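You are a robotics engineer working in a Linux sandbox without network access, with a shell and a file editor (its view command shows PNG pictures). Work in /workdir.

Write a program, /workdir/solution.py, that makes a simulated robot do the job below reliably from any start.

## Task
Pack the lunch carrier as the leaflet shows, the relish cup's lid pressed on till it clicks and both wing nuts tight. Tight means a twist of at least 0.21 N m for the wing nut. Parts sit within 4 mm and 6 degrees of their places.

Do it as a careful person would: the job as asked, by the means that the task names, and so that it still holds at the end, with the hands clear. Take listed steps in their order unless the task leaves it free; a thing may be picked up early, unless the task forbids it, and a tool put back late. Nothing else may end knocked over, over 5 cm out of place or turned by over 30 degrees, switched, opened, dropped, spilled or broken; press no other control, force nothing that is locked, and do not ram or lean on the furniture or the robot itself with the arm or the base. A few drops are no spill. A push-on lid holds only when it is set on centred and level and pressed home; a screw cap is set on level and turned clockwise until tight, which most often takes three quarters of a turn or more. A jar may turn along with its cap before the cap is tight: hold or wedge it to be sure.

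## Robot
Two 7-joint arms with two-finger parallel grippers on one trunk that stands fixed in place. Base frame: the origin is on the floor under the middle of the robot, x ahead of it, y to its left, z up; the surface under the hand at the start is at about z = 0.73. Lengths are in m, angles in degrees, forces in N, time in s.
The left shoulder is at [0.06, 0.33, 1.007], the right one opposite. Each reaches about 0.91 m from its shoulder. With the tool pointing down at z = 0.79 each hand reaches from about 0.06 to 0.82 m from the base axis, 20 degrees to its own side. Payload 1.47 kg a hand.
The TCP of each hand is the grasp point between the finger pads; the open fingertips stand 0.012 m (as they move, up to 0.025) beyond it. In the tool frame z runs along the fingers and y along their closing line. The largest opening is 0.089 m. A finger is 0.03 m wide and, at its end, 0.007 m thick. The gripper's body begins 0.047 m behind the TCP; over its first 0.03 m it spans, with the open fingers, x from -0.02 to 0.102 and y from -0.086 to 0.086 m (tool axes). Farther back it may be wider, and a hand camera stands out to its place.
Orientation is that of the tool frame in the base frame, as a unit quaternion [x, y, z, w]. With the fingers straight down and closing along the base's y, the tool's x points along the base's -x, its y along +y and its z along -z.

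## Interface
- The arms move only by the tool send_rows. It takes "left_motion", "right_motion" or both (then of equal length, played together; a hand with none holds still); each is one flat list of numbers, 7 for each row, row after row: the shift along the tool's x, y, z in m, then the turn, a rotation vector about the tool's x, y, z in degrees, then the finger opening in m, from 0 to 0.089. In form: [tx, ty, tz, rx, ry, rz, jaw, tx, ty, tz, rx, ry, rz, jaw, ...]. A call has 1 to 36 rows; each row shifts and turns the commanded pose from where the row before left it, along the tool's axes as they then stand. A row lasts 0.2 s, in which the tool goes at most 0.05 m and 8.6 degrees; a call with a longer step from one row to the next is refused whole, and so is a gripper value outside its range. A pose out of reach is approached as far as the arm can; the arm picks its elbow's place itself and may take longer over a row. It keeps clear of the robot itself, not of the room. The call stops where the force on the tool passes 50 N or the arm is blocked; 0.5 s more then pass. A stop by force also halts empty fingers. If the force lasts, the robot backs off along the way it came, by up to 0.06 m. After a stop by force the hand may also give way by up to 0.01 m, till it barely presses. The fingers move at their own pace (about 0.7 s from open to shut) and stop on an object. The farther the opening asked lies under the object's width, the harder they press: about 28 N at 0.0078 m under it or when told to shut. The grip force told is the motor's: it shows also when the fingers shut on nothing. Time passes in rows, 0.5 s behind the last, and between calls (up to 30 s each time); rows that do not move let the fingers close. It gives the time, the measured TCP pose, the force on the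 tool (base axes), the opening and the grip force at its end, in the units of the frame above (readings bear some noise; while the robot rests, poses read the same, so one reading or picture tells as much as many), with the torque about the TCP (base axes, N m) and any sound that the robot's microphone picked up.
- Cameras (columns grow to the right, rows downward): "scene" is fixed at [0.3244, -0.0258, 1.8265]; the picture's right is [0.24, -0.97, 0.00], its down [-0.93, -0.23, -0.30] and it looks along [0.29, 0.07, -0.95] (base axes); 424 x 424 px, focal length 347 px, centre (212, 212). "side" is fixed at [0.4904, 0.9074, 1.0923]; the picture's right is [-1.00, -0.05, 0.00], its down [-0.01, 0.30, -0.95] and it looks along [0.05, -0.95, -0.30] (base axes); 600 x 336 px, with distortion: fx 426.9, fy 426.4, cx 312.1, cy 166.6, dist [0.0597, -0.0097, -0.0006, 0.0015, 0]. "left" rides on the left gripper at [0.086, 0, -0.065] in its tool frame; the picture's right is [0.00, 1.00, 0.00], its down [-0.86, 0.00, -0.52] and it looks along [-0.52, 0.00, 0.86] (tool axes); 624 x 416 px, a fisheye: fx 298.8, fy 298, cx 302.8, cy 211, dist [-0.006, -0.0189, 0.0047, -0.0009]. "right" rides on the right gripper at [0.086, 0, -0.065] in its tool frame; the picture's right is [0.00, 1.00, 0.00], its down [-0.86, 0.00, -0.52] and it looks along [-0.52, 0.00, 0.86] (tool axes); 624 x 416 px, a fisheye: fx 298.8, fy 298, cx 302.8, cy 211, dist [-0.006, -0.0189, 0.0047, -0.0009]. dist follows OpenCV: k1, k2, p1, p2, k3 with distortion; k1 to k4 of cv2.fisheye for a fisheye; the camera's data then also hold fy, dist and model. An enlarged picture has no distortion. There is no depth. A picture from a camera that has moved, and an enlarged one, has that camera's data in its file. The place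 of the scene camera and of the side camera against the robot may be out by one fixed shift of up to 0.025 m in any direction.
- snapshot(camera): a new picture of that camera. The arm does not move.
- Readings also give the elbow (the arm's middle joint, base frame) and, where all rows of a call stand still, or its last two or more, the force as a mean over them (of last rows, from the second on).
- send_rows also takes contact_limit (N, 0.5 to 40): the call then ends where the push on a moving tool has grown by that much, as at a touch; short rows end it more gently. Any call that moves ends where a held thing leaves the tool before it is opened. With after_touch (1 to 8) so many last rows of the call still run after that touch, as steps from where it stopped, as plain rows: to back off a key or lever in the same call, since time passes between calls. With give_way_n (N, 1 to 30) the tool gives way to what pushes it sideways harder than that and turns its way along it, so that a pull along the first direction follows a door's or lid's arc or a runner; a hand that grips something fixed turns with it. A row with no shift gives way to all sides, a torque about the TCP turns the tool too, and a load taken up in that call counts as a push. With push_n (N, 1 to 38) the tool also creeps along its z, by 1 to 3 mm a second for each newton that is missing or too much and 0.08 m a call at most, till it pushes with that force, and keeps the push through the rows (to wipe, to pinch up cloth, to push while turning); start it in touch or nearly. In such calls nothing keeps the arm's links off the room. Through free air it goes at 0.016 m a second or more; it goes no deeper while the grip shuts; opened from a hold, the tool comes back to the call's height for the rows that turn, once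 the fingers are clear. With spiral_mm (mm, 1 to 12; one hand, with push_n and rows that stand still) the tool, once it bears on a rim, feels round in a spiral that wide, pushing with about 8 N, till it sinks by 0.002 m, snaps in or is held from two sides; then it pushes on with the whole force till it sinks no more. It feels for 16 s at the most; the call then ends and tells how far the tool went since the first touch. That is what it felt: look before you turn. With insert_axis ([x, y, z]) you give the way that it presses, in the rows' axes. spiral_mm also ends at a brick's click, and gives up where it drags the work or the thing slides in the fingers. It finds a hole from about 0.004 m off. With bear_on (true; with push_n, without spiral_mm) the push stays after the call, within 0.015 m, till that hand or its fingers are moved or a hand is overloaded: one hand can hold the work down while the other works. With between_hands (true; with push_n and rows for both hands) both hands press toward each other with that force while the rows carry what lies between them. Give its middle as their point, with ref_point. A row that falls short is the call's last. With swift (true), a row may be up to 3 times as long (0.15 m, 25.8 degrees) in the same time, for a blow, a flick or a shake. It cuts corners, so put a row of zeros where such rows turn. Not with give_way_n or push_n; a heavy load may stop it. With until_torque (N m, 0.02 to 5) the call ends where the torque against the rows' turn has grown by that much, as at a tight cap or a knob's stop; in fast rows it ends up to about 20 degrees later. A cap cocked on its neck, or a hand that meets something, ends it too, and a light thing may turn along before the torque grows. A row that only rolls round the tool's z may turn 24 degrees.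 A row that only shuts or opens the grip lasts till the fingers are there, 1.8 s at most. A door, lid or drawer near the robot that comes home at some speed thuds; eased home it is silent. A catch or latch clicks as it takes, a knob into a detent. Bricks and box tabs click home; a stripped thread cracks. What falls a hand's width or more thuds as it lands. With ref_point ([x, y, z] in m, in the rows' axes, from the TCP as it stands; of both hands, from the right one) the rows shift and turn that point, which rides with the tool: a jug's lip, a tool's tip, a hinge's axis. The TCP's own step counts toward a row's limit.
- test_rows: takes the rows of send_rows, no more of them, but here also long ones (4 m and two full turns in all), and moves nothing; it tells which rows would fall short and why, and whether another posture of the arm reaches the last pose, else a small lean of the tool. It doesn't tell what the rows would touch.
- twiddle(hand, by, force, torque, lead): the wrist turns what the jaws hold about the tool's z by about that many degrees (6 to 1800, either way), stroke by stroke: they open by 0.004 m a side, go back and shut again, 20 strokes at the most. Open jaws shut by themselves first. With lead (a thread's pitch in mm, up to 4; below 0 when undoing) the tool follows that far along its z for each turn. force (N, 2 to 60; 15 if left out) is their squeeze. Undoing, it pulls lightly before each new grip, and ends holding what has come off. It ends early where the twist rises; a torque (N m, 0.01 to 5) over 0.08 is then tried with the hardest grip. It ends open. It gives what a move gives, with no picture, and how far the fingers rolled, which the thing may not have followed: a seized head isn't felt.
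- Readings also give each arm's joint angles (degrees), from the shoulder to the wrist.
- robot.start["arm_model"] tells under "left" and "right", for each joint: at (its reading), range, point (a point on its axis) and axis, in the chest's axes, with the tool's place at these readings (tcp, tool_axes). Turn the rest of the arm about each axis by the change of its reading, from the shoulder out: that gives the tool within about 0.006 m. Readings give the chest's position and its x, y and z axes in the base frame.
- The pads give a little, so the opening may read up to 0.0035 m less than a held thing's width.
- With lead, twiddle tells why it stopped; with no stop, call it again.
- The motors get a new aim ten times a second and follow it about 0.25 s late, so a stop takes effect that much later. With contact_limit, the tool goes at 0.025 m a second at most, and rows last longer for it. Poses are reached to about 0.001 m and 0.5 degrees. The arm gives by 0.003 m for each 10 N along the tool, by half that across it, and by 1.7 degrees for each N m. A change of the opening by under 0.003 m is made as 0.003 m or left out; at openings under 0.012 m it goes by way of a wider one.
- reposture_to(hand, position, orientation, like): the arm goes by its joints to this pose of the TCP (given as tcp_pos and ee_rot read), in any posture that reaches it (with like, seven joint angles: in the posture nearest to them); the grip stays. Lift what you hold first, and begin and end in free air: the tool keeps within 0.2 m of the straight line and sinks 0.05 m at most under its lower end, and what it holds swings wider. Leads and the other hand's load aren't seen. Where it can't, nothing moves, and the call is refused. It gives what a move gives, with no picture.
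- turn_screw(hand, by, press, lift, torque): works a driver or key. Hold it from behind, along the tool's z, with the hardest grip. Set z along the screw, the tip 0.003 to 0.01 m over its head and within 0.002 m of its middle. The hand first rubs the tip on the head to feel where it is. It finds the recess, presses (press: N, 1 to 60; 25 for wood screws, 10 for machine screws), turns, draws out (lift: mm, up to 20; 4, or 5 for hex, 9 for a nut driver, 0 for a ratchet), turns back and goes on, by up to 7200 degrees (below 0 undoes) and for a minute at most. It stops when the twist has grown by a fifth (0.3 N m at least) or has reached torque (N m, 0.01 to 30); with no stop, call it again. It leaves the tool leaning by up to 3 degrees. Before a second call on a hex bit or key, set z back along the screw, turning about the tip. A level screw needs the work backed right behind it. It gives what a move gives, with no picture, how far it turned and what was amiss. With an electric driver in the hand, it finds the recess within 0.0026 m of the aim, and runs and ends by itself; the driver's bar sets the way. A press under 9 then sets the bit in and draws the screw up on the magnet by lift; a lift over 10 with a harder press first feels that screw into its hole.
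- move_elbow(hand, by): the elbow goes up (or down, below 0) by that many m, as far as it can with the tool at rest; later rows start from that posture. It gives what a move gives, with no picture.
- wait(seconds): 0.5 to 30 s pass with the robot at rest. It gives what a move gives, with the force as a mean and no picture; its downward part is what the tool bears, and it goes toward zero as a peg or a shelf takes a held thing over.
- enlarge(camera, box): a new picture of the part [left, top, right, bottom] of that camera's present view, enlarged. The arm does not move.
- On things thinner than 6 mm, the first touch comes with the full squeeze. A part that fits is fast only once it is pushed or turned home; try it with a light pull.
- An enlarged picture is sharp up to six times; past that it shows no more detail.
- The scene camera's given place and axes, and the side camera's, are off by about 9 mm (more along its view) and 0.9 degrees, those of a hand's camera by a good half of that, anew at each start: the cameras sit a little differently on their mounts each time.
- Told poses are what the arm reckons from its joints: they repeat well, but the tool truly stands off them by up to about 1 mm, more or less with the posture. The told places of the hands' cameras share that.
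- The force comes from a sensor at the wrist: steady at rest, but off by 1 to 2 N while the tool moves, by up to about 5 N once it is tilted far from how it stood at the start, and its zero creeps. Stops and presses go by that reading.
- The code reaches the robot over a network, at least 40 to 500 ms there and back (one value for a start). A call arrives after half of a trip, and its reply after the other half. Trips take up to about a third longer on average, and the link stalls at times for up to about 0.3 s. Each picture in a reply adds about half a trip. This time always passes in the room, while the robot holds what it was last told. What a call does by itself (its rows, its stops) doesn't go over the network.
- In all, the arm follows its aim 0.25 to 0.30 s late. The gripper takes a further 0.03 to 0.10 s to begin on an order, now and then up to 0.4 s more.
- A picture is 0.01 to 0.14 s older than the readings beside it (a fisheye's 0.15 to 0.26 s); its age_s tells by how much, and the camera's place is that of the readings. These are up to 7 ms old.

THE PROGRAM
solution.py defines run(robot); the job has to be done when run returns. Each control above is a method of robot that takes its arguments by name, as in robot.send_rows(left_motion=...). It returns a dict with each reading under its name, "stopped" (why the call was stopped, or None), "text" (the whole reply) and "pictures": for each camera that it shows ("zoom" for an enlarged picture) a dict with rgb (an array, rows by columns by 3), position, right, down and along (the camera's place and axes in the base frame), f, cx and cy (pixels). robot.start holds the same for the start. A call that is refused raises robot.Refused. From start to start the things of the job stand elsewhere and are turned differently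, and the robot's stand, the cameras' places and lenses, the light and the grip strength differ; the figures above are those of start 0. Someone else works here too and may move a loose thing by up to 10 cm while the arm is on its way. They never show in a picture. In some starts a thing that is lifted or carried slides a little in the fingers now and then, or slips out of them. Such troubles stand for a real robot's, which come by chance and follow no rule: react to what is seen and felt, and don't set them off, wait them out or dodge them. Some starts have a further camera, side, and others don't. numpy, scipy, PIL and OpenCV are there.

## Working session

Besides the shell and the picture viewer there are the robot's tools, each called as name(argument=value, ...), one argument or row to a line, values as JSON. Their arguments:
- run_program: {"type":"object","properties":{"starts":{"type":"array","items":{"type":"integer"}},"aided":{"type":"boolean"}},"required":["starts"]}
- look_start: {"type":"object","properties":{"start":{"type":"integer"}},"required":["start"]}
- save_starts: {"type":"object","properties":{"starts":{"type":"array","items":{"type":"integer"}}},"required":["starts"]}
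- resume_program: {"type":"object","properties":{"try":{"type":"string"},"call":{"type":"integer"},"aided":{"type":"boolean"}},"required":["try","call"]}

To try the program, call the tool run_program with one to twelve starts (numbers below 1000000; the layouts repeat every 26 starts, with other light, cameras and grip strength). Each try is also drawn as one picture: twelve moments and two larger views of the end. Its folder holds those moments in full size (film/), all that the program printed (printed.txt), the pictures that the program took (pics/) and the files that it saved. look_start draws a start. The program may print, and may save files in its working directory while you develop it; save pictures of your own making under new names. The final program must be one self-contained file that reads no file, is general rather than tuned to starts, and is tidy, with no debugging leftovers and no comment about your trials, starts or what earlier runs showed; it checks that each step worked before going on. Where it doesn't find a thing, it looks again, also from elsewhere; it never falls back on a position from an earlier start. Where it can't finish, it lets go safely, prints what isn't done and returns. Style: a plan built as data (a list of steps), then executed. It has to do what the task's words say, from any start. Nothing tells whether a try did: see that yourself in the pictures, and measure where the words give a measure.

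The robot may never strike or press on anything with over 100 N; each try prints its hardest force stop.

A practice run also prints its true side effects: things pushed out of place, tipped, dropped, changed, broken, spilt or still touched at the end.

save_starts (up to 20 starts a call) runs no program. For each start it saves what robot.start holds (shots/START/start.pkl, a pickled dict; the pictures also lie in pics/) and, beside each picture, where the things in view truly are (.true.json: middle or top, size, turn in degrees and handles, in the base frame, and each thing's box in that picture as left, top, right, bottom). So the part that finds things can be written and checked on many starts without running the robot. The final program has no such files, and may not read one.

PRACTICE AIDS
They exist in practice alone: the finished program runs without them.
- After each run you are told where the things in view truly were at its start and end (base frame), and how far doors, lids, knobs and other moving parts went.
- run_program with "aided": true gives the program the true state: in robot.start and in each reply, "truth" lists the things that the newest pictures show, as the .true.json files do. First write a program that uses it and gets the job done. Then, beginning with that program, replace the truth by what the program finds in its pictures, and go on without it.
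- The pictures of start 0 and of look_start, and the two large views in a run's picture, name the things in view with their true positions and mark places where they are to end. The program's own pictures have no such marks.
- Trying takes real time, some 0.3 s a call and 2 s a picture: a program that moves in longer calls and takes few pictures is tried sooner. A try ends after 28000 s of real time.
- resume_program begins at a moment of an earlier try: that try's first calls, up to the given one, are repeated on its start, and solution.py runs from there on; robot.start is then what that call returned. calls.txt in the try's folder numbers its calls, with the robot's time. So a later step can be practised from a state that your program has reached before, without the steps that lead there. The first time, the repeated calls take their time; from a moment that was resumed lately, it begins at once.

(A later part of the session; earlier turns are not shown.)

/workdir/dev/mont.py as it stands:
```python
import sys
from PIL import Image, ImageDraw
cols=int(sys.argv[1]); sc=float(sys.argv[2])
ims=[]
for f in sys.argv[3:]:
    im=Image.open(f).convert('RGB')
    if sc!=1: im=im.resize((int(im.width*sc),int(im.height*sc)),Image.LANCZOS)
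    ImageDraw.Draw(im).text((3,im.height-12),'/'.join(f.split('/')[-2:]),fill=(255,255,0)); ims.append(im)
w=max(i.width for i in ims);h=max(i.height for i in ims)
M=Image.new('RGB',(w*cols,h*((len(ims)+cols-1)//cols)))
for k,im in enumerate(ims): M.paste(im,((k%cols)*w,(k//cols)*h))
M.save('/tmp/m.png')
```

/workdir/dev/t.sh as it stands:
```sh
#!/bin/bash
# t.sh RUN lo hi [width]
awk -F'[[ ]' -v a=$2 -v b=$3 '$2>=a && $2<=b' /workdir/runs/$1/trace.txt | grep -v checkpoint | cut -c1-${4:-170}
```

View /tmp/m.png

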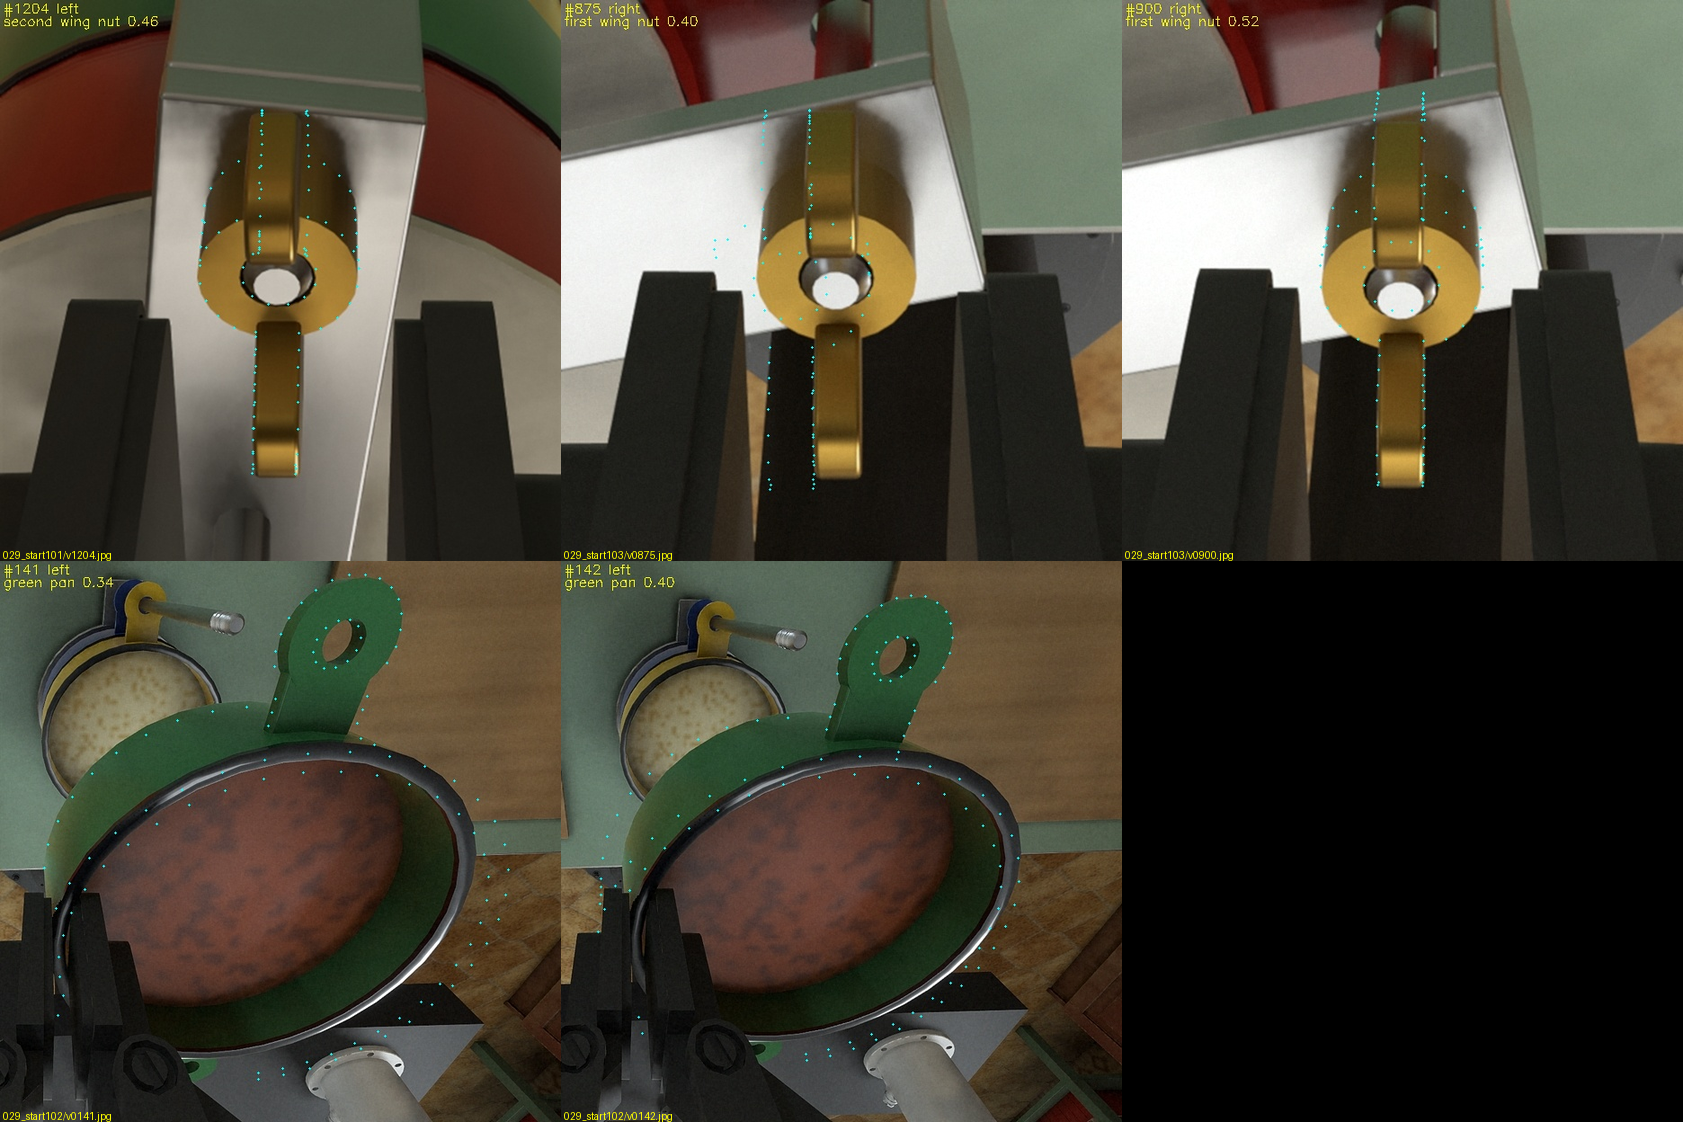

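```bash
cd /workdir && ls runs/029_start101 | grep -v -E '^v[0-9]|^ck_'; for s in 100 101 102 103 104 105; do echo "== $s"; grep -E "hold vs|== .* grip" runs/029_start$s/trace.txt | awk '/==/{n=$4" "$5" "$6; next}{print n, $0}' | cut -c1-120; done
```

```text
calls.txt
film
film.png
log.txt
pics
printed.txt
solution.py
trace.txt
views.pkl
== 100
blue pan right [40 74s] hold vs plan [ 0.1 -1.1 -0.5 -0.6 -0.1 -0.7] q0.86 jaw 5.6 24.2
blue pan right [52 91s] hold vs plan [ 0.1 -1.3 -0.7 -0.9 -0.1 -0.7] q0.86 jaw 5.6 23.7
yellow pan left [101 168s] hold vs plan [-0.   1.1 -0.9  0.7  0.1  0.3] q0.88 jaw 5.6 24.2
yellow pan left [113 185s] hold vs plan [ 0.   1.2 -1.1  0.9  0.   0.4] q0.93 jaw 5.6 24.9
green pan left [141 228s] hold vs plan [-0.1  1.1 -0.5  0.7  0.4 -0.1] q0.89 jaw 5.6 24.5
green pan left [153 244s] hold vs plan [-0.1  1.1 -0.8  0.9  0.4 -0.1] q0.86 jaw 5.6 24.1
red pan left [182 286s] hold vs plan [ 0.8 -0.8 -0.  -0.  -0.1 -1.3] q0.82 jaw 5.6 24.2
red pan left [194 301s] hold vs plan [ 0.7 -1.  -0.2 -0.2 -0.  -1.3] q0.82 jaw 5.6 24.5
relish cup left [225 346s] hold vs plan [ 0.2 -0.4  1.1  0.2 -0.5 -0.2] q0.82 jaw 45.2 18.0
relish cup left [233 357s] hold vs plan [ 0.2 -0.4  1.1  0.2 -0.5 -0.2] q0.81 jaw 45.2 18.7
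relish cup lid [267 404s] hold vs plan [-0.2  0.7 -0.9  0.2  0.5  0.2] q0.79 jaw 52.0 19.0
relish cup lid [275 414s] hold vs plan [-0.2  0.7 -0.8  0.2  0.4  0.2] q0.86 jaw 52.0 19.3
pan lid left [318 469s] hold vs plan [ 0.1  0.2  1.2 -0.  -0.1 -0.1] q0.91 jaw 24.4 22.1
pan lid left [325 480s] hold vs plan [ 0.1  0.3  1.2 -0.1 -0.1 -0.1] q0.90 jaw 24.4 21.5
handle right grip [352 518s] hold vs plan [-0.7 -2.3 -0.2 -1.7  0.2  0.6] q0.85 jaw 15.2 24.4
handle right grip [364 532s] hold vs plan [-0.7 -2.1 -0.2 -1.5  0.2  0.4] q0.85 jaw 15.2 24.5
first wing nut [444 652s] hold vs plan [-0.  -0.7 -0.3 -0.7 -0.1 -0.6] q0.85 jaw 31.6 19.7
first wing nut [502 767s] hold vs plan [-0.1 -0.1  0.2  0.3 -0.1 -0.1] q0.84 jaw 31.2 19.6
first wing nut [519 801s] hold vs plan [-0.  -0.1  0.2  0.5 -0.2  0.8] q0.83 jaw 31.2 19.1
second wing nut [733 1121s] hold vs plan [-0.  -0.2 -0.6  0.1 -0.1  0.5] q0.81 jaw 32.0 19.5
second wing nut [748 1156s] hold vs plan [-0.  -0.1 -0.6  0.1 -0.2  0. ] q0.82 jaw 32.0 19.5
== 101
blue pan right [38 72s] hold vs plan [-0.2 -1.   0.1 -0.5  0.3 -0.5] q0.87 jaw 5.6 24.5
blue pan right [51 89s] hold vs plan [-0.2 -1.  -0.2 -0.7  0.2 -0.5] q0.89 jaw 5.6 24.2
yellow pan left [95 157s] hold vs plan [ 0.  -1.  -0.9 -0.5 -0.1 -1. ] q0.88 jaw 5.6 24.6
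yellow pan left [107 172s] hold vs plan [ 0.1 -1.3 -1.1 -0.8 -0.1 -1. ] q0.86 jaw 5.6 24.5
green pan left [136 214s] hold vs plan [-0.2  1.1 -0.1  0.7  0.4  0.4] q0.84 jaw 5.6 23.9
green pan left [148 228s] hold vs plan [-0.1  1.3 -0.4  0.8  0.3  0.4] q0.86 jaw 5.6 24.5
red pan left [185 277s] hold vs plan [ 0.9 -0.7 -0.1 -0.1 -0.2 -0.8] q0.84 jaw 5.6 24.4
red pan left [197 291s] hold vs plan [ 1.  -0.8 -0.1 -0.1 -0.2 -0.8] q0.81 jaw 5.6 24.0
relish cup left [230 338s] hold vs plan [ 0.1 -0.3  2.1  0.1 -0.3 -0. ] q0.82 jaw 45.1 18.9
relish cup left [238 348s] hold vs plan [ 0.1 -0.4  2.2  0.1 -0.3 -0. ] q0.83 jaw 45.1 19.2
relish cup lid [266 386s] hold vs plan [-0.1  0.4 -2.2 -0.   0.4  0.2] q0.75 jaw 52.2 19.3
relish cup lid [273 395s] hold vs plan [-0.1  0.3 -2.  -0.   0.4  0.2] q0.83 jaw 52.2 18.8
pan lid left [316 450s] hold vs plan [-0.1 -0.9  0.7 -0.1 -0.1 -0.1] q0.86 jaw 24.4 22.7
pan lid left [323 461s] hold vs plan [-0.1 -0.8  0.8 -0.2 -0.1 -0.1] q0.87 jaw 24.4 22.5
handle right grip [353 501s] hold vs plan [-2.1 -3.1 -0.6 -2.4  0.1  0.2] q0.81 jaw 15.2 24.6
handle right grip [365 518s] hold vs plan [-2.5 -2.5 -0.9 -1.9  0.3  0.1] q0.82 jaw 15.2 25.1
first wing nut [404 578s] hold vs plan [-0.3 -0.3 -1.7  0.6  0.8 -1.5] q0.81 jaw 31.4 24.2
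first wing nut [424 620s] hold vs plan [-0.1 -0.2 -1.7  0.6  0.8 -1.3] q0.82 jaw 31.4 24.2
second wing nut [632 946s] hold vs plan [ 0.9  0.3 -0.6 -0.2 -3.5 -0.3] q0.80 jaw 31.8 24.5
second wing nut [692 1079s] hold vs plan [ 0.4  0.4  0.7 -0.4 -1.5  0.4] q0.82 jaw 31.8 24.7
second wing nut [754 1212s] hold vs plan [ 0.4  0.3  0.2  0.3 -1.4 -0.4] q0.82 jaw 31.8 24.0
second wing nut [813 1341s] hold vs plan [ 0.3  0.4  0.5  0.2 -0.8 -0.2] q0.83 jaw 31.8 24.7
second wing nut [874 1468s] hold vs plan [ 0.4  0.9  1.5 -0.1 -0.9  1.4] q0.84 jaw 31.8 24.6
second wing nut [891 1496s] hold vs plan [ 0.4  1.1  1.6  0.1 -0.7  1.4] q0.83 jaw 31.8 24.4
== 102
blue pan right [38 72s] hold vs plan [-0.3  1.1 -0.9  0.6  0.1 -0.5] q0.84 jaw 5.6 21.4
blue pan right [50 88s] hold vs plan [-0.2  1.3 -1.1  0.9  0.1 -0.5] q0.85 jaw 5.6 20.7
yellow pan left [84 144s] hold vs plan [-0.1 -1.1 -1.  -0.7  0.2  0.3] q0.87 jaw 5.6 21.3
yellow pan left [96 160s] hold vs plan [-0.1 -1.3 -1.4 -1.   0.2  0.3] q0.88 jaw 5.6 21.6
green pan left [129 208s] hold vs plan [ 0.1  1.1 -1.   0.8 -0.1 -0.1] q0.84 jaw 5.6 20.9
green pan left [181 297s] hold vs plan [-0.   1.1 -0.7  0.6  0.3 -0.9] q0.80 jaw 5.6 20.9
green pan left [194 317s] hold vs plan [ 0.   1.3 -1.   1.   0.2 -0.9] q0.84 jaw 5.6 21.2
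red pan right [242 386s] hold vs plan [-0.6 -0.7 -1.6  0.1  0.2 -0.6] q0.85 jaw 5.6 21.5
red pan right [254 400s] hold vs plan [-0.6 -0.7 -1.7  0.   0.2 -0.6] q0.87 jaw 5.6 21.1
relish cup left [286 453s] hold vs plan [-0.1  0.4 -0.2 -0.   0.2  0.2] q0.88 jaw 45.2 4.6
relish cup left [296 465s] hold vs plan [-0.1  0.3 -0.2  0.   0.2  0.2] q0.88 jaw 45.2 4.4
relish cup lid [323 506s] hold vs plan [-0.2  1.2  0.2  0.5  0.1  0. ] q0.74 jaw 52.0 5.0
relish cup lid [333 518s] hold vs plan [-0.3  1.2 -4.6  0.2  0.1  0. ] q0.80 jaw 52.0 3.7
pan lid left [388 593s] hold vs plan [-0.2 -0.3 -2.2  0.1  0.2  0.2] q0.88 jaw 24.4 19.4
pan lid left [396 605s] hold vs plan [-0.2 -0.4 -2.1  0.1  0.3  0.2] q0.89 jaw 24.4 19.6
handle right grip [431 658s] hold vs plan [-2.  -1.   1.5 -0.8  0.3  0.2] q0.82 jaw 15.2 21.7
== 103
blue pan right [39 82s] hold vs plan [ 0.3 -0.8 -0.7 -0.4 -0.  -0.8] q0.85 jaw 5.6 27.6
blue pan right [51 102s] hold vs plan [ 0.3 -1.  -1.  -0.6 -0.1 -0.8] q0.84 jaw 5.6 27.4
yellow pan left [82 160s] hold vs plan [ 0.1  0.9  0.1  0.4  0.1 -0.2] q0.90 jaw 5.6 27.6
yellow pan left [94 180s] hold vs plan [ 0.2  1.  -0.1  0.6  0.  -0.2] q0.89 jaw 5.6 27.4
green pan left [145 265s] hold vs plan [ 0.1  1.  -0.   0.5 -0.1  0.1] q0.85 jaw 5.6 27.2
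green pan left [157 284s] hold vs plan [ 0.1  1.1 -0.3  0.7 -0.1  0. ] q0.90 jaw 5.6 27.2
red pan left [193 343s] hold vs plan [ 0.5  0.8 -0.6  0.   0.1  0.3] q0.84 jaw 5.6 26.9
red pan left [205 362s] hold vs plan [ 0.6  0.8 -0.7  0.   0.1  0.3] q0.87 jaw 5.6 27.3
relish cup left [236 415s] hold vs plan [-0.1 -0.1 -0.4 -0.1  0.4  0. ] q0.85 jaw 45.2 18.0
relish cup left [245 428s] hold vs plan [-0.1 -0.1 -0.3 -0.1  0.3  0. ] q0.83 jaw 45.2 18.9
relish cup lid [272 472s] hold vs plan [-0.2  0.7  0.9  0.3 -0.1 -0.1] q0.77 jaw 52.0 18.8
relish cup lid [280 485s] hold vs plan [-0.1  0.8  0.9  0.4 -0.1 -0.1] q0.83 jaw 52.0 19.1
pan lid left [337 577s] hold vs plan [-0.2 -2.   0.9 -0.  -0.2  0. ] q0.88 jaw 24.5 25.1
pan lid left [344 591s] hold vs plan [-0.2 -1.8  1.  -0.1 -0.2  0. ] q0.87 jaw 24.5 24.8
handle right grip [372 636s] hold vs plan [-2.3 -0.8  0.5 -0.6 -0.1 -0.3] q0.80 jaw 15.6 27.8
handle right grip [384 653s] hold vs plan [-2.3 -1.2  0.5 -1.  -0.2 -0.1] q0.79 jaw 15.6 28.5
first wing nut [464 786s] hold vs plan [ 0.1 -0.3 -0.4  0.1 -0.2  0.5] q0.79 jaw 32.0 27.4
first wing nut [481 821s] hold vs plan [ 0.1 -0.2 -0.5  0.2 -0.7 -0.5] q0.83 jaw 32.0 27.2
second wing nut [666 1150s] hold vs plan [-0.1  0.4 -1.3  0.4 -0.3 -0.6] q0.80 jaw 32.5 27.7
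second wing nut [680 1176s] hold vs plan [-0.2  0.5 -1.4  0.5  0.  -0.7] q0.78 jaw 32.5 27.5
== 104
blue pan right [38 82s] hold vs plan [-0.2 -1.2 -0.9 -0.7  0.2  0.2] q0.88 jaw 5.5 27.4
blue pan right [50 102s] hold vs plan [-0.1 -1.2 -1.3 -0.8  0.1  0.1] q0.85 jaw 5.5 27.3
yellow pan left [82 162s] hold vs plan [-0.  -1.2 -0.7 -0.6 -0.1 -1. ] q0.89 jaw 5.5 27.6
yellow pan left [94 184s] hold vs plan [ 0.1 -1.3 -1.  -0.8 -0.2 -1. ] q0.84 jaw 5.5 27.0
green pan right [129 249s] hold vs plan [ 0.4  0.9 -0.3  0.   0.1  0.6] q0.78 jaw 5.5 27.4
green pan right [141 268s] hold vs plan [ 0.4  1.  -0.5  0.4  0.1  0.7] q0.83 jaw 5.5 27.7
red pan right [172 322s] hold vs plan [-0.  -0.7 -0.   0.   0.2  0.3] q0.90 jaw 5.5 27.5
red pan right [184 340s] hold vs plan [-0.  -0.8 -0.2 -0.1  0.2  0.3] q0.87 jaw 5.5 26.6
relish cup left [213 395s] hold vs plan [-0.2  1.1  0.3  0.2  0.1  0.2] q0.85 jaw 45.2 18.1
relish cup left [222 409s] hold vs plan [-0.2  1.   0.4  0.2  0.1  0.2] q0.88 jaw 45.2 18.4
relish cup lid [251 456s] hold vs plan [ 0.   0.1 -0.5 -0.  -0.3  0.1] q0.82 jaw 52.8 18.9
relish cup lid [258 466s] hold vs plan [ 0.   0.1 -0.4 -0.  -0.3  0.1] q0.87 jaw 52.8 18.2
pan lid left [309 551s] hold vs plan [ 0.1  1.5 -3.3  0.4  0.3  0.3] q0.90 jaw 24.3 23.3
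pan lid left [317 566s] hold vs plan [ 0.1  1.5 -3.2  0.3  0.4  0.3] q0.89 jaw 24.3 23.9
handle right grip [355 628s] hold vs plan [-0.1  0.6  0.1  0.4 -0.1 -0.6] q0.80 jaw 15.6 28.0
handle right grip [367 646s] hold vs plan [-0.2  0.5  0.   0.4 -0.1 -0.6] q0.77 jaw 15.6 28.3
first wing nut [444 787s] hold vs plan [ 0.1 -0.2 -0.1  0.3 -0.1  0.1] q0.78 jaw 31.2 22.0
first wing nut [504 922s] hold vs plan [-0.1 -0.1  0.5 -0.4  0.3  0.4] q0.82 jaw 31.5 21.5
first wing nut [520 952s] hold vs plan [-0.1 -0.2  0.5 -0.7  0.1  0.3] q0.88 jaw 31.2 22.3
second wing nut [714 1301s] hold vs plan [-0.2 -0.1  0.5  0.2  0.6 -1. ] q0.78 jaw 31.5 22.1
second wing nut [729 1336s] hold vs plan [-0.2 -0.2  0.6  0.4  1.1  0.6] q0.79 jaw 31.5 21.4
== 105
blue pan left [42 85s] hold vs plan [-0.1  1.2 -0.9  0.8  0.3  0.4] q0.86 jaw 5.6 20.3
blue pan left [54 104s] hold vs plan [ 0.   1.2 -1.4  0.8  0.2  0.3] q0.89 jaw 5.6 20.6
yellow pan left [83 153s] hold vs plan [-1.  -1.  -0.5 -0.4  0.3 -1.3] q0.91 jaw 5.6 20.3
yellow pan left [95 170s] hold vs plan [-1.3 -2.6 -2.7 -1.8 -0.8 -3.8] q0.80 jaw 5.2 20.1
yellow pan left [203 356s] hold vs plan [-0.1 -1.3 -1.1 -0.9  0.2 -0.1] q0.88 jaw 5.6 20.4
yellow pan left [215 374s] hold vs plan [-1.6 -3.4 -3.3 -1.4  3.6  0.4] q0.52 jaw 5.6 19.9
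yellow pan left [261 464s] hold vs plan [ 1.  -2.3 -2.1 -1.4 -2.1 -0.3] q0.80 jaw 5.2 19.6
yellow pan left [273 481s] hold vs plan [ 1.1 -2.8 -3.7 -2.7 -2.2 -0.5] q0.87 jaw 5.2 20.4
green pan left [303 530s] hold vs plan [-0.1 -1.1 -0.1 -0.8  0.1 -0.2] q0.81 jaw 5.6 20.3
green pan left [315 547s] hold vs plan [-0.1 -0.9 -0.8 -0.7  0.2  0.1] q0.85 jaw 5.6 20.6
red pan left [346 596s] hold vs plan [-0.6 -0.7  0.6  0.2 -0.   0.8] q0.85 jaw 5.6 20.4
red pan left [358 612s] hold vs plan [-0.7 -0.8  0.6  0.1 -0.   0.8] q0.84 jaw 5.6 20.3
relish cup left [495 884s] hold vs plan [-0.9  0.7  0.8 -0.2 -0.1  0. ] q0.81 jaw 45.5 4.6
relish cup left [504 902s] hold vs plan [-0.9  0.7  0.8 -0.2 -0.2  0. ] q0.89 jaw 45.5 4.5
relish cup lid [533 948s] hold vs plan [ 0.1 -0.5 -0.1  0.4  0.1 -0.1] q0.74 jaw 52.2 3.3
relish cup lid [540 958s] hold vs plan [ 0.2 -0.6 -0.1  0.3  0.2 -0.1] q0.85 jaw 52.2 3.1
pan lid left [584 1017s] hold vs plan [ 0.  -0.6  0.9  0.1 -0.3 -0.4] q0.87 jaw 24.4 19.3
pan lid left [592 1030s] hold vs plan [ 0.1 -0.5  1.   0.  -0.2 -0.4] q0.86 jaw 24.4 18.8
handle right grip [622 1074s] hold vs plan [ 1.1 -1.  -0.5 -0.8 -0.3 -0.2] q0.69 jaw 15.5 21.2
handle right grip [635 1090s] hold vs plan [ 1.1 -0.7 -0.3 -0.5 -0.5 -0.4] q0.68 jaw 15.5 20.8
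first wing nut [674 1150s] hold vs plan [ 0.1 -0.2 -0.2 -0.5 -0.3 -0.2] q0.78 jaw 31.8 20.8
first wing nut [731 1268s] hold vs plan [-0.1  0.4  0.8  0.6  1.   0.2] q0.78 jaw 32.6 20.8
first wing nut [793 1392s] hold vs plan [-0.1 -0.4  0.7 -0.2  0.3  0. ] q0.78 jaw 31.8 20.4
first wing nut [883 1571s] hold vs plan [ 0.   0.7  0.7  0.  -0.3 -0.2] q0.72 jaw 31.8 20.6
```

```bash
cd /workdir && for s in 100 101 103 104; do echo "== $s"; grep -E "rolled|#### (spin|tight)" runs/029_start$s/trace.txt | sed -E 's/.*rolled ([-0-9]+) (True|False) . \[ *[-0-9.]+ +[-0-9.]+ +([0-9.]+) *\].*M \[ *[-0-9.]+ +[-0-9.]+ +([-0-9.]+) *\].*/\1\2:\3:\4/; s/True//; s/^5:[0-9.]+://' | tr '\n' ' ' | sed 's/\[[0-9]* [0-9]*s\] ####/\n/g'; echo; done
```

```text
== 100

 spin the first wing nut down 150:960.4:0.03 180:959.7:0.06 179:959.4:0.06 179:958.8:0.06 180:958.:0.06 180:957.6:0.05 180:957.1:0.04 179:956.4:0.04 180:956.:0.04 180:955.8:0.05 180:955.3:0.05 180:954.:0.07 179False:954.5:-0.04 
 spin the second wing nut down 180:960.:-0.01 180:959.3:-0.01 180:959.:0. 180:958.2:0.03 180:957.5:0. 180:957.2:-0.04 180:956.7:-0.02 180:956.8:0. 180:955.7:-0.03 180:954.2:-0.02 180:955.2:0.02 180False:954.1:-0.05 
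 tighten the first wing nut 0.39 0.46 
 tighten the second wing nut 0.06 0.05 0.06 0.06 0.07 0.07 0.08 0.11 0.09 0.09 0.11 0.13 0.14 0.13 0.13 0.17 0.19 0.16 0.21 0.19 0.24 0.23 0.27 0.33 0.38 
== 101

 spin the first wing nut down 180:959.1:0.04 180:958.2:0.02 180:957.8:0.04 180:957.1:0.04 180:957.4:0.05 180:956.2:0. 180:955.6:0. 180:955.2:0.04 180:955.:0.03 180:954.4:0.01 180:953.4:-0.01 180:953.4:0.06 180False:952.7:-0.01 
 spin the second wing nut down 180:958.8:0.03 180:959.3:0.04 180:958.:0. 180:957.6:0.01 180:956.6:0.04 180:956.9:0.05 180:955.6:-0.02 180:956.:-0.02 180:955.4:0.06 180False:954.1:-0.04 
 tighten the first wing nut 0.33 0.48 
 tighten the second wing nut 0.05 0.06 0.06 0.07 0.07 0.07 0.07 0.08 0.1 0.07 0.13 0.08 0.09 0.1 0.09 0.1 0.09 0.07 0.08 0.09 0.09 0.1 0.11 0.1 0.09 0.12 0.1 0.08 0.08 0.09 0.11 0.11 0.1 0.11 0.1 0.11 0.11 0.14 0.11 0.12 0.12 0.13 0.12 0.14 0.14 0.16 
 tighten the second wing nut 0.14 0.15 0.17 0.17 0.2 0.21 0.22 0.14 0.21 0.25 0.26 0.23 0.23 0.23 0.24 0.27 0.26 0.25 0.24 0.23 0.25 0.28 0.27 0.29 0.32 0.31 0.27 0.33 0.36 
== 103

 spin the first wing nut down 180:958.1:0. 180:957.6:0.01 180:957.5:0.01 180:956.8:0. 180:955.7:-0.01 180:955.2:0. 180:955.3:0.01 180:954.4:0.01 180:953.7:0.02 180:953.5:0.01 180:953.1:0.02 180:952.7:0.06 180False:952.4:-0.1 
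 spin the second wing nut down 160:958.5:-0.03 180:958.8:-0.02 180:957.4:-0.02 180:957.3:-0.02 180:956.5:-0.03 180:955.9:-0.03 180:955.2:-0.02 180:955.3:-0.03 180:954.3:0.01 180:954.:-0.04 180:953.7:-0.01 180False:953.:-0.11 
 tighten the first wing nut 
 tighten the first wing nut 
 tighten the first wing nut 0.22 0.27 0.33 0.38 
 tighten the second wing nut 0.13 0.11 0.12 0.15 0.17 0.2 0.2 0.25 0.29 0.31 0.37 
== 104

 spin the first wing nut down 180:959.5:0.02 180:959.:0.01 180:958.6:0.03 180:958.7:0.03 180:957.4:-0.01 180:957.1:0.03 180:956.3:0.02 180:956.1:0.05 180:956.2:0.01 180:954.8:0.02 180:954.6:0.06 180:954.3:0.08 180False:954.1:-0.05 
 spin the second wing nut down 180:959.:0.01 180:958.2:0.01 180:958.:0.02 180:957.4:0. 180:956.8:0.01 180:956.4:0. 180:955.9:-0.01 180:955.2:-0.02 180:954.:-0.02 180:954.6:0.01 180:953.7:-0.02 180False:953.4:-0.13 
 tighten the first wing nut 0.3 0.32 0.42 0.46 
 tighten the second wing nut 0.16 0.16 0.19 0.2 0.25 0.28 0.3 0.33 0.38 
```

```bash
cd /workdir && for p in "102 427 436" "105 388 394" "105 418 424" "105 803 810" "105 893 900"; do set -- $p; awk -v a=$2 -v b=$3 '$1>=a && $1<=b' runs/029_start$1/log.txt | sed -E 's/wri=.*ope/ope/; s/joi=\[[^]]*\]//' | cut -c1-230; echo; done; tail -5 runs/029_start102/printed.txt | cut -c1-300; ls runs/029_start102/film
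```

```text
427 654.9 send_rows r rows1 {} tcp=[0.7337, -0.2085, 0.8196] ee_=[0.708, 0.706, 0.002, -0.005] for=[-0.9, -0.1, 0.8] ope=0.0152 gra=21.8  
428 656.1 send_rows r rows3 {} tcp=[0.7327, -0.2073, 0.8434] ee_=[0.708, 0.706, 0.002, -0.005] for=[-0.8, 0.0, -0.1] ope=0.0152 gra=21.7  
429 657.2 wait r rows0 {'seconds': 0.5} tcp=[0.7328, -0.2077, 0.8436] ee_=[0.708, 0.706, 0.002, -0.005] for=[-0.9, 0.4, -0.3] ope=0.0152 gra=22.1  
430 658.3 wait r rows0 {'seconds': 0.5} tcp=[0.7328, -0.2077, 0.8436] ee_=[0.708, 0.706, 0.002, -0.005] for=[-0.7, 0.3, -0.1] ope=0.0152 gra=21.7  
432 660.7 send_rows r rows28 {} tcp=[0.6946, -0.214, 1.0311] ee_=[0.708, 0.706, 0.002, -0.005] for=[-1.0, 0.4, 0.8] ope=0.004 gra=0.1  stopped in row 7 (right hand): the held thing left the tool; the commanded pose is now the meas
433 661.8 wait r rows0 {'seconds': 0.5} tcp=[0.6948, -0.214, 1.0314] ee_=[0.708, 0.706, 0.002, -0.005] for=[-0.8, 0.5, 0.9] ope=0.004 gra=0.2  
434 662.9 wait r rows0 {'seconds': 0.5} tcp=[0.6948, -0.214, 1.0314] ee_=[0.708, 0.706, 0.002, -0.005] for=[-0.8, 0.5, 0.9] ope=0.004 gra=0.0  
435 668.1 send_rows r rows23 {} tcp=[0.419, -0.4792, 1.0301] ee_=[0.98, -0.198, 0.002, -0.001] for=[-0.7, 0.4, 1.0] ope=0.004 gra=0.1  
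436 669.0 send_rows r rows1 {} tcp=[0.4193, -0.4789, 1.03] ee_=[0.98, -0.198, 0.001, 0.0] for=[-0.7, 0.5, 0.8] ope=0.004 gra=0.1  

389 662.2 send_rows l rows1 {} tcp=[0.741, 0.3666, 0.7999] ee_=[0.765, 0.644, 0.004, 0.0] for=[0.5, -0.5, 0.2] ope=0.054 gra=0.1  
390 664.6 send_rows l rows8 {'contact_limit': 5} tcp=[0.7403, 0.3667, 0.7688] ee_=[0.765, 0.644, 0.004, 0.0] for=[0.7, -0.5, 0.2] ope=0.054 gra=0.0  
391 670.3 send_rows l rows1 {} tcp=[0.7403, 0.3667, 0.7691] ee_=[0.765, 0.644, 0.004, 0.0] for=[0.7, -0.6, 0.8] ope=0.0451 gra=5.0  
392 671.9 send_rows l rows4 {} tcp=[0.74, 0.3666, 0.7956] ee_=[0.766, 0.643, 0.004, 0.001] for=[0.7, -0.5, 0.1] ope=0.0429 gra=0.0  stopped in row 4 (left hand): the held thing left the tool; the commanded pose is now the measured
393 673.1 wait l rows0 {'seconds': 0.5} tcp=[0.74, 0.3667, 0.7955] ee_=[0.765, 0.643, 0.004, 0.0] for=[0.6, -0.5, 0.2] ope=0.0429 gra=0.0  
394 676.0 send_rows l rows11 {} tcp=[0.7397, 0.3668, 0.8822] ee_=[0.766, 0.643, 0.004, 0.001] for=[0.6, -0.6, 0.0] ope=0.0429 gra=0.1  

419 726.1 send_rows l rows1 {} tcp=[0.7436, 0.3666, 0.7978] ee_=[0.767, -0.642, 0.0, 0.001] for=[0.9, -0.6, 0.3] ope=0.0536 gra=0.0  
420 728.5 send_rows l rows8 {'contact_limit': 5} tcp=[0.7443, 0.3666, 0.7687] ee_=[0.767, -0.642, 0.0, 0.001] for=[0.7, -0.6, 0.4] ope=0.0536 gra=0.0  
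421 734.2 send_rows l rows1 {} tcp=[0.7442, 0.3667, 0.7689] ee_=[0.767, -0.642, 0.0, 0.001] for=[0.9, -0.6, 0.6] ope=0.0451 gra=5.1  
422 735.9 send_rows l rows4 {} tcp=[0.744, 0.3666, 0.7939] ee_=[0.767, -0.642, 0.0, 0.001] for=[0.7, -0.6, 0.0] ope=0.0429 gra=0.1  stopped in row 4 (left hand): the held thing left the tool; the commanded pose is now the measured
423 737.1 wait l rows0 {'seconds': 0.5} tcp=[0.744, 0.3666, 0.7939] ee_=[0.767, -0.642, 0.0, 0.001] for=[0.8, -0.7, 0.0] ope=0.0429 gra=0.0  
424 740.0 send_rows l rows11 {} tcp=[0.7438, 0.3661, 0.8801] ee_=[0.767, -0.642, 0.0, 0.001] for=[0.6, -0.7, 0.0] ope=0.0429 gra=0.1  

803 1421.0 wait r rows0 {'seconds': 0.5} tcp=[0.5858, 0.0641, 0.9798] ee_=[-0.501, 0.355, 0.682, 0.397] for=[-0.3, 1.2, -0.9] ope=0.0318 gra=20.2  
804 1422.2 wait r rows0 {'seconds': 0.5} tcp=[0.5858, 0.0641, 0.9798] ee_=[-0.501, 0.355, 0.682, 0.397] for=[-0.4, 1.3, -0.8] ope=0.0318 gra=20.2  
806 1429.9 send_rows r rows28 {'contact_limit': 12} tcp=[0.5843, 0.0639, 1.1189] ee_=[-0.505, 0.353, 0.679, 0.4] for=[-0.4, 0.9, -1.3] ope=0.0318 gra=20.6  
807 1436.3 send_rows r rows28 {} tcp=[0.7544, -0.1944, 1.0149] ee_=[-0.39, 0.913, 0.049, 0.111] for=[0.0, 1.1, -0.9] ope=0.0318 gra=20.9  
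808 1438.7 send_rows r rows7 {} tcp=[0.7889, -0.1893, 0.8273] ee_=[-0.389, 0.913, 0.048, 0.112] for=[0.2, 0.4, -0.8] ope=0.0241 gra=0.0  stopped in row 7 (right hand): the held thing left the tool; the commanded pose is now the me
809 1439.9 wait r rows0 {'seconds': 0.5} tcp=[0.7888, -0.1888, 0.8273] ee_=[-0.389, 0.913, 0.049, 0.112] for=[-0.2, 0.8, -1.0] ope=0.0241 gra=0.2  
810 1441.1 wait r rows0 {'seconds': 0.5} tcp=[0.7888, -0.1888, 0.8273] ee_=[-0.389, 0.913, 0.049, 0.112] for=[0.0, 0.8, -1.1] ope=0.0241 gra=0.0  

893 1604.0 wait r rows0 {'seconds': 0.5} tcp=[0.5887, 0.0518, 0.9742] ee_=[-0.479, 0.285, 0.709, 0.431] for=[-0.5, 0.7, -0.4] ope=0.0318 gra=20.8  
894 1605.2 wait r rows0 {'seconds': 0.5} tcp=[0.5887, 0.0518, 0.9742] ee_=[-0.479, 0.285, 0.709, 0.431] for=[-0.6, 0.8, -0.4] ope=0.0318 gra=20.5  
896 1613.6 send_rows r rows31 {'contact_limit': 12} tcp=[0.5892, 0.0509, 1.127] ee_=[-0.479, 0.286, 0.71, 0.43] for=[-0.4, 0.8, -0.7] ope=0.0318 gra=20.4  
897 1617.1 send_rows r rows25 {} tcp=[0.663, -0.0875, 1.0732] ee_=[-0.536, 0.643, 0.504, 0.213] for=[-0.3, 0.8, -0.6] ope=0.0241 gra=0.0  stopped in row 14 (right hand): the held thing left the tool; the commanded pose is now the 
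898 1618.2 wait r rows0 {'seconds': 0.5} tcp=[0.6631, -0.0875, 1.0737] ee_=[-0.537, 0.641, 0.504, 0.214] for=[-0.3, 0.6, -0.5] ope=0.0244 gra=0.0  
899 1619.4 wait r rows0 {'seconds': 0.5} tcp=[0.6631, -0.0874, 1.0737] ee_=[-0.537, 0.641, 0.504, 0.214] for=[-0.3, 0.8, -0.4] ope=0.0244 gra=0.2  
900 1624.8 send_rows r rows23 {} tcp=[0.4184, -0.4795, 1.0299] ee_=[0.98, -0.199, -0.001, 0.001] for=[-0.3, 0.3, -0.2] ope=0.0244 gra=0.0  

[513 798s] Could not thread the handle on the rods: the handle is nowhere to be seen.
[592 935s] Could not thread the handle on the rods: the handle is nowhere to be seen.
[671 1075s] Could not thread the handle on the rods: the handle is nowhere to be seen.
[751 1214s] Could not thread the handle on the rods: the handle is nowhere to be seen.
[753 1220s] Not done: thread the handle on the rods; set the first wing nut on a rod; spin the first wing nut down; set the second wing nut on the other rod; spin the second wing nut down; tighten the first wing nut; tighten the second wing nut.
00_0s.png
01_50s.png
02_91s.png
03_150s.png
04_205s.png
05_282s.png
06_399s.png
07_549s.png
08_721s.png
09_895s.png
10_1050s.png
11_1221s.png
```

View /workdir/runs/029_start102/film.png

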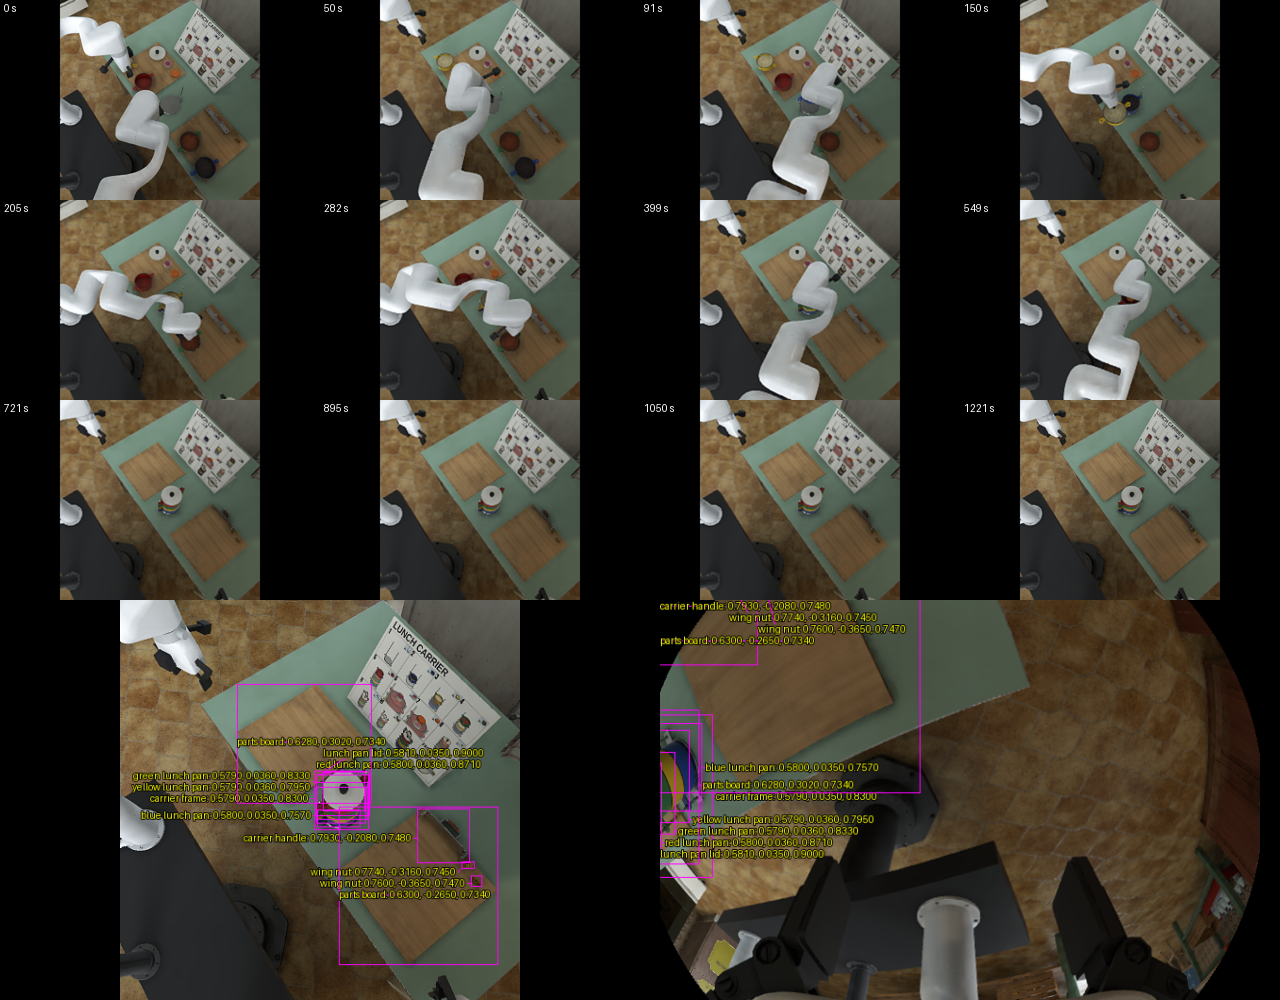

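```bash
cd /workdir && dev/t.sh 029_start105 95 170; dev/t.sh 029_start105 215 223; dev/t.sh 029_start105 273 290;  python dev/mont.py 3 0.9 runs/029_start105/v0083.jpg runs/029_start105/v0095.jpg runs/029_start105/v0215.jpg runs/029_start105/v0261.jpg runs/029_start105/v0273.jpg runs/029_start102/v0333.jpg
```

```text
[95 170s] hold vs plan [-1.3 -2.6 -2.7 -1.8 -0.8 -3.8] q0.80 jaw 5.2 20.1
[96 173s] feel True load [571.6 124.2 913.2] y73.2 t0.1 F [ 0.2 -0.2 -2.2]
[106 186s] lined [0.3 0.1 0.1] asked [-0.   0.3  0.5]
[107 190s] feel True load [570.9 123.8 890.3] y72.8 t0.2 F [ 0.3 -0.4 -2.2]
[109 191s] rod [550.3  53.2 930.4] was [549.7  53.2 930.4] q0.79
[110 198s] feel False load [571.2 123.8 777. ] y72.7 t0.1 F [ 0.3 -0.3 -1.7]
[112 201s] lined [-0.   0.3  0.2] asked [0. 0. 0.]
[113 203s] feel False load [571.5 124.2 776.9] y73.2 t0.1 F [ 0.4 -0.6 -2. ]
[116 207s] lined [-0.   0.1 -0.3] asked [0. 0. 0.]
[117 208s] feel False load [571.8 124.8 776.6] y72.6 t0.3 F [ 0.3 -0.5 -1.9]
[127 222s] lined [-0.1 -0.2 -0.1] asked [0.3 0.5 0.1]
[128 223s] feel False load [573.2 123.4 776.8] y72.7 t0.1 F [-0.1  0.  -1.7]
[135 233s] lined [-0.2  0.2 -0.1] asked [0.8 0.2 0.1]
[136 234s] feel False load [571.2 124.  776.7] y73.2 t0.2 F [ 0.1 -0.4 -1.7]
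[149 251s] lined [ 0.1  0.4 -0. ] asked [0.5 0.6 0.6]
[150 253s] feel False load [572.2 124.7 776.7] y73.1 t0.1 F [ 0.1 -0.5 -1.7]
[162 269s] lined [ 0.2 -0.7  0.4] asked [ 0.9  0.6 -0.2]
[163 270s] feel False load [572.1 122.8 777.1] y72.9 t0.3 F [ 0.3 -0.3 -2. ]
[166 274s] lined [-0.5 -0.  -0.5] asked [0. 0. 0.]
[166 274s] >>> Could not thread the yellow pan on the rods: the yellow pan does not go down to its seat.
[166 274s] #### look over the table and find the frame
[167 283s] feel True load [571.4 124.4 952.3] y72.9 t0.3 F [ 0.2 -0.3 -2.2]
[170 294s] feel False load [529.2 548.8 743.1] y152.5 t0.2 F [ 0.5 -0.3 -0.9]
[215 374s] hold vs plan [-1.6 -3.4 -3.3 -1.4  3.6  0.4] q0.52 jaw 5.6 19.9
[216 377s] feel True load [568.7 123.7 913.3] y73.0 t0.0 F [ 0.2 -0.4 -2.1]
[221 383s] lined [0.1 0.1 0.5] asked [0.8 0.3 0. ]
[222 387s] feel False load [570.3 125.1 895.7] y72.4 t0.3 F [ 0.8  0.  -0.1]
[222 387s] >>> Could not thread the yellow pan on the rods: the yellow pan does not go over the rods.
[222 387s] #### look over the table and find the frame
[273 481s] hold vs plan [ 1.1 -2.8 -3.7 -2.7 -2.2 -0.5] q0.87 jaw 5.2 20.4
[274 484s] feel True load [570.3 123.7 914.2] y73.2 t0.1 F [ 0.2 -0.5 -2.1]
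[277 488s] lined [0.  0.  0.6] asked [0. 0. 0.]
[278 492s] feel True load [570.3 122.8 891.3] y73.2 t0.1 F [ 0.1 -0.5 -2.1]
[282 496s] rod [549.3  53.3 929.9] was [548.8  53.3 930.4] q0.62
[283 503s] feel False load [570.9 124.  775.4] y73.2 t0.1 F [ 0.1 -0.6 -1.5]
[288 508s] sight yellow pan [571.  124.7 774.8] y73.1 t0.2 q0.88
[288 508s] #### thread the green pan on the rods
[288 508s] == green pan left grip [ -0.  -54.   53.1] y-0.0 t180.0 at [570.2 -62.4 737.4] y6.2 t1.0
```

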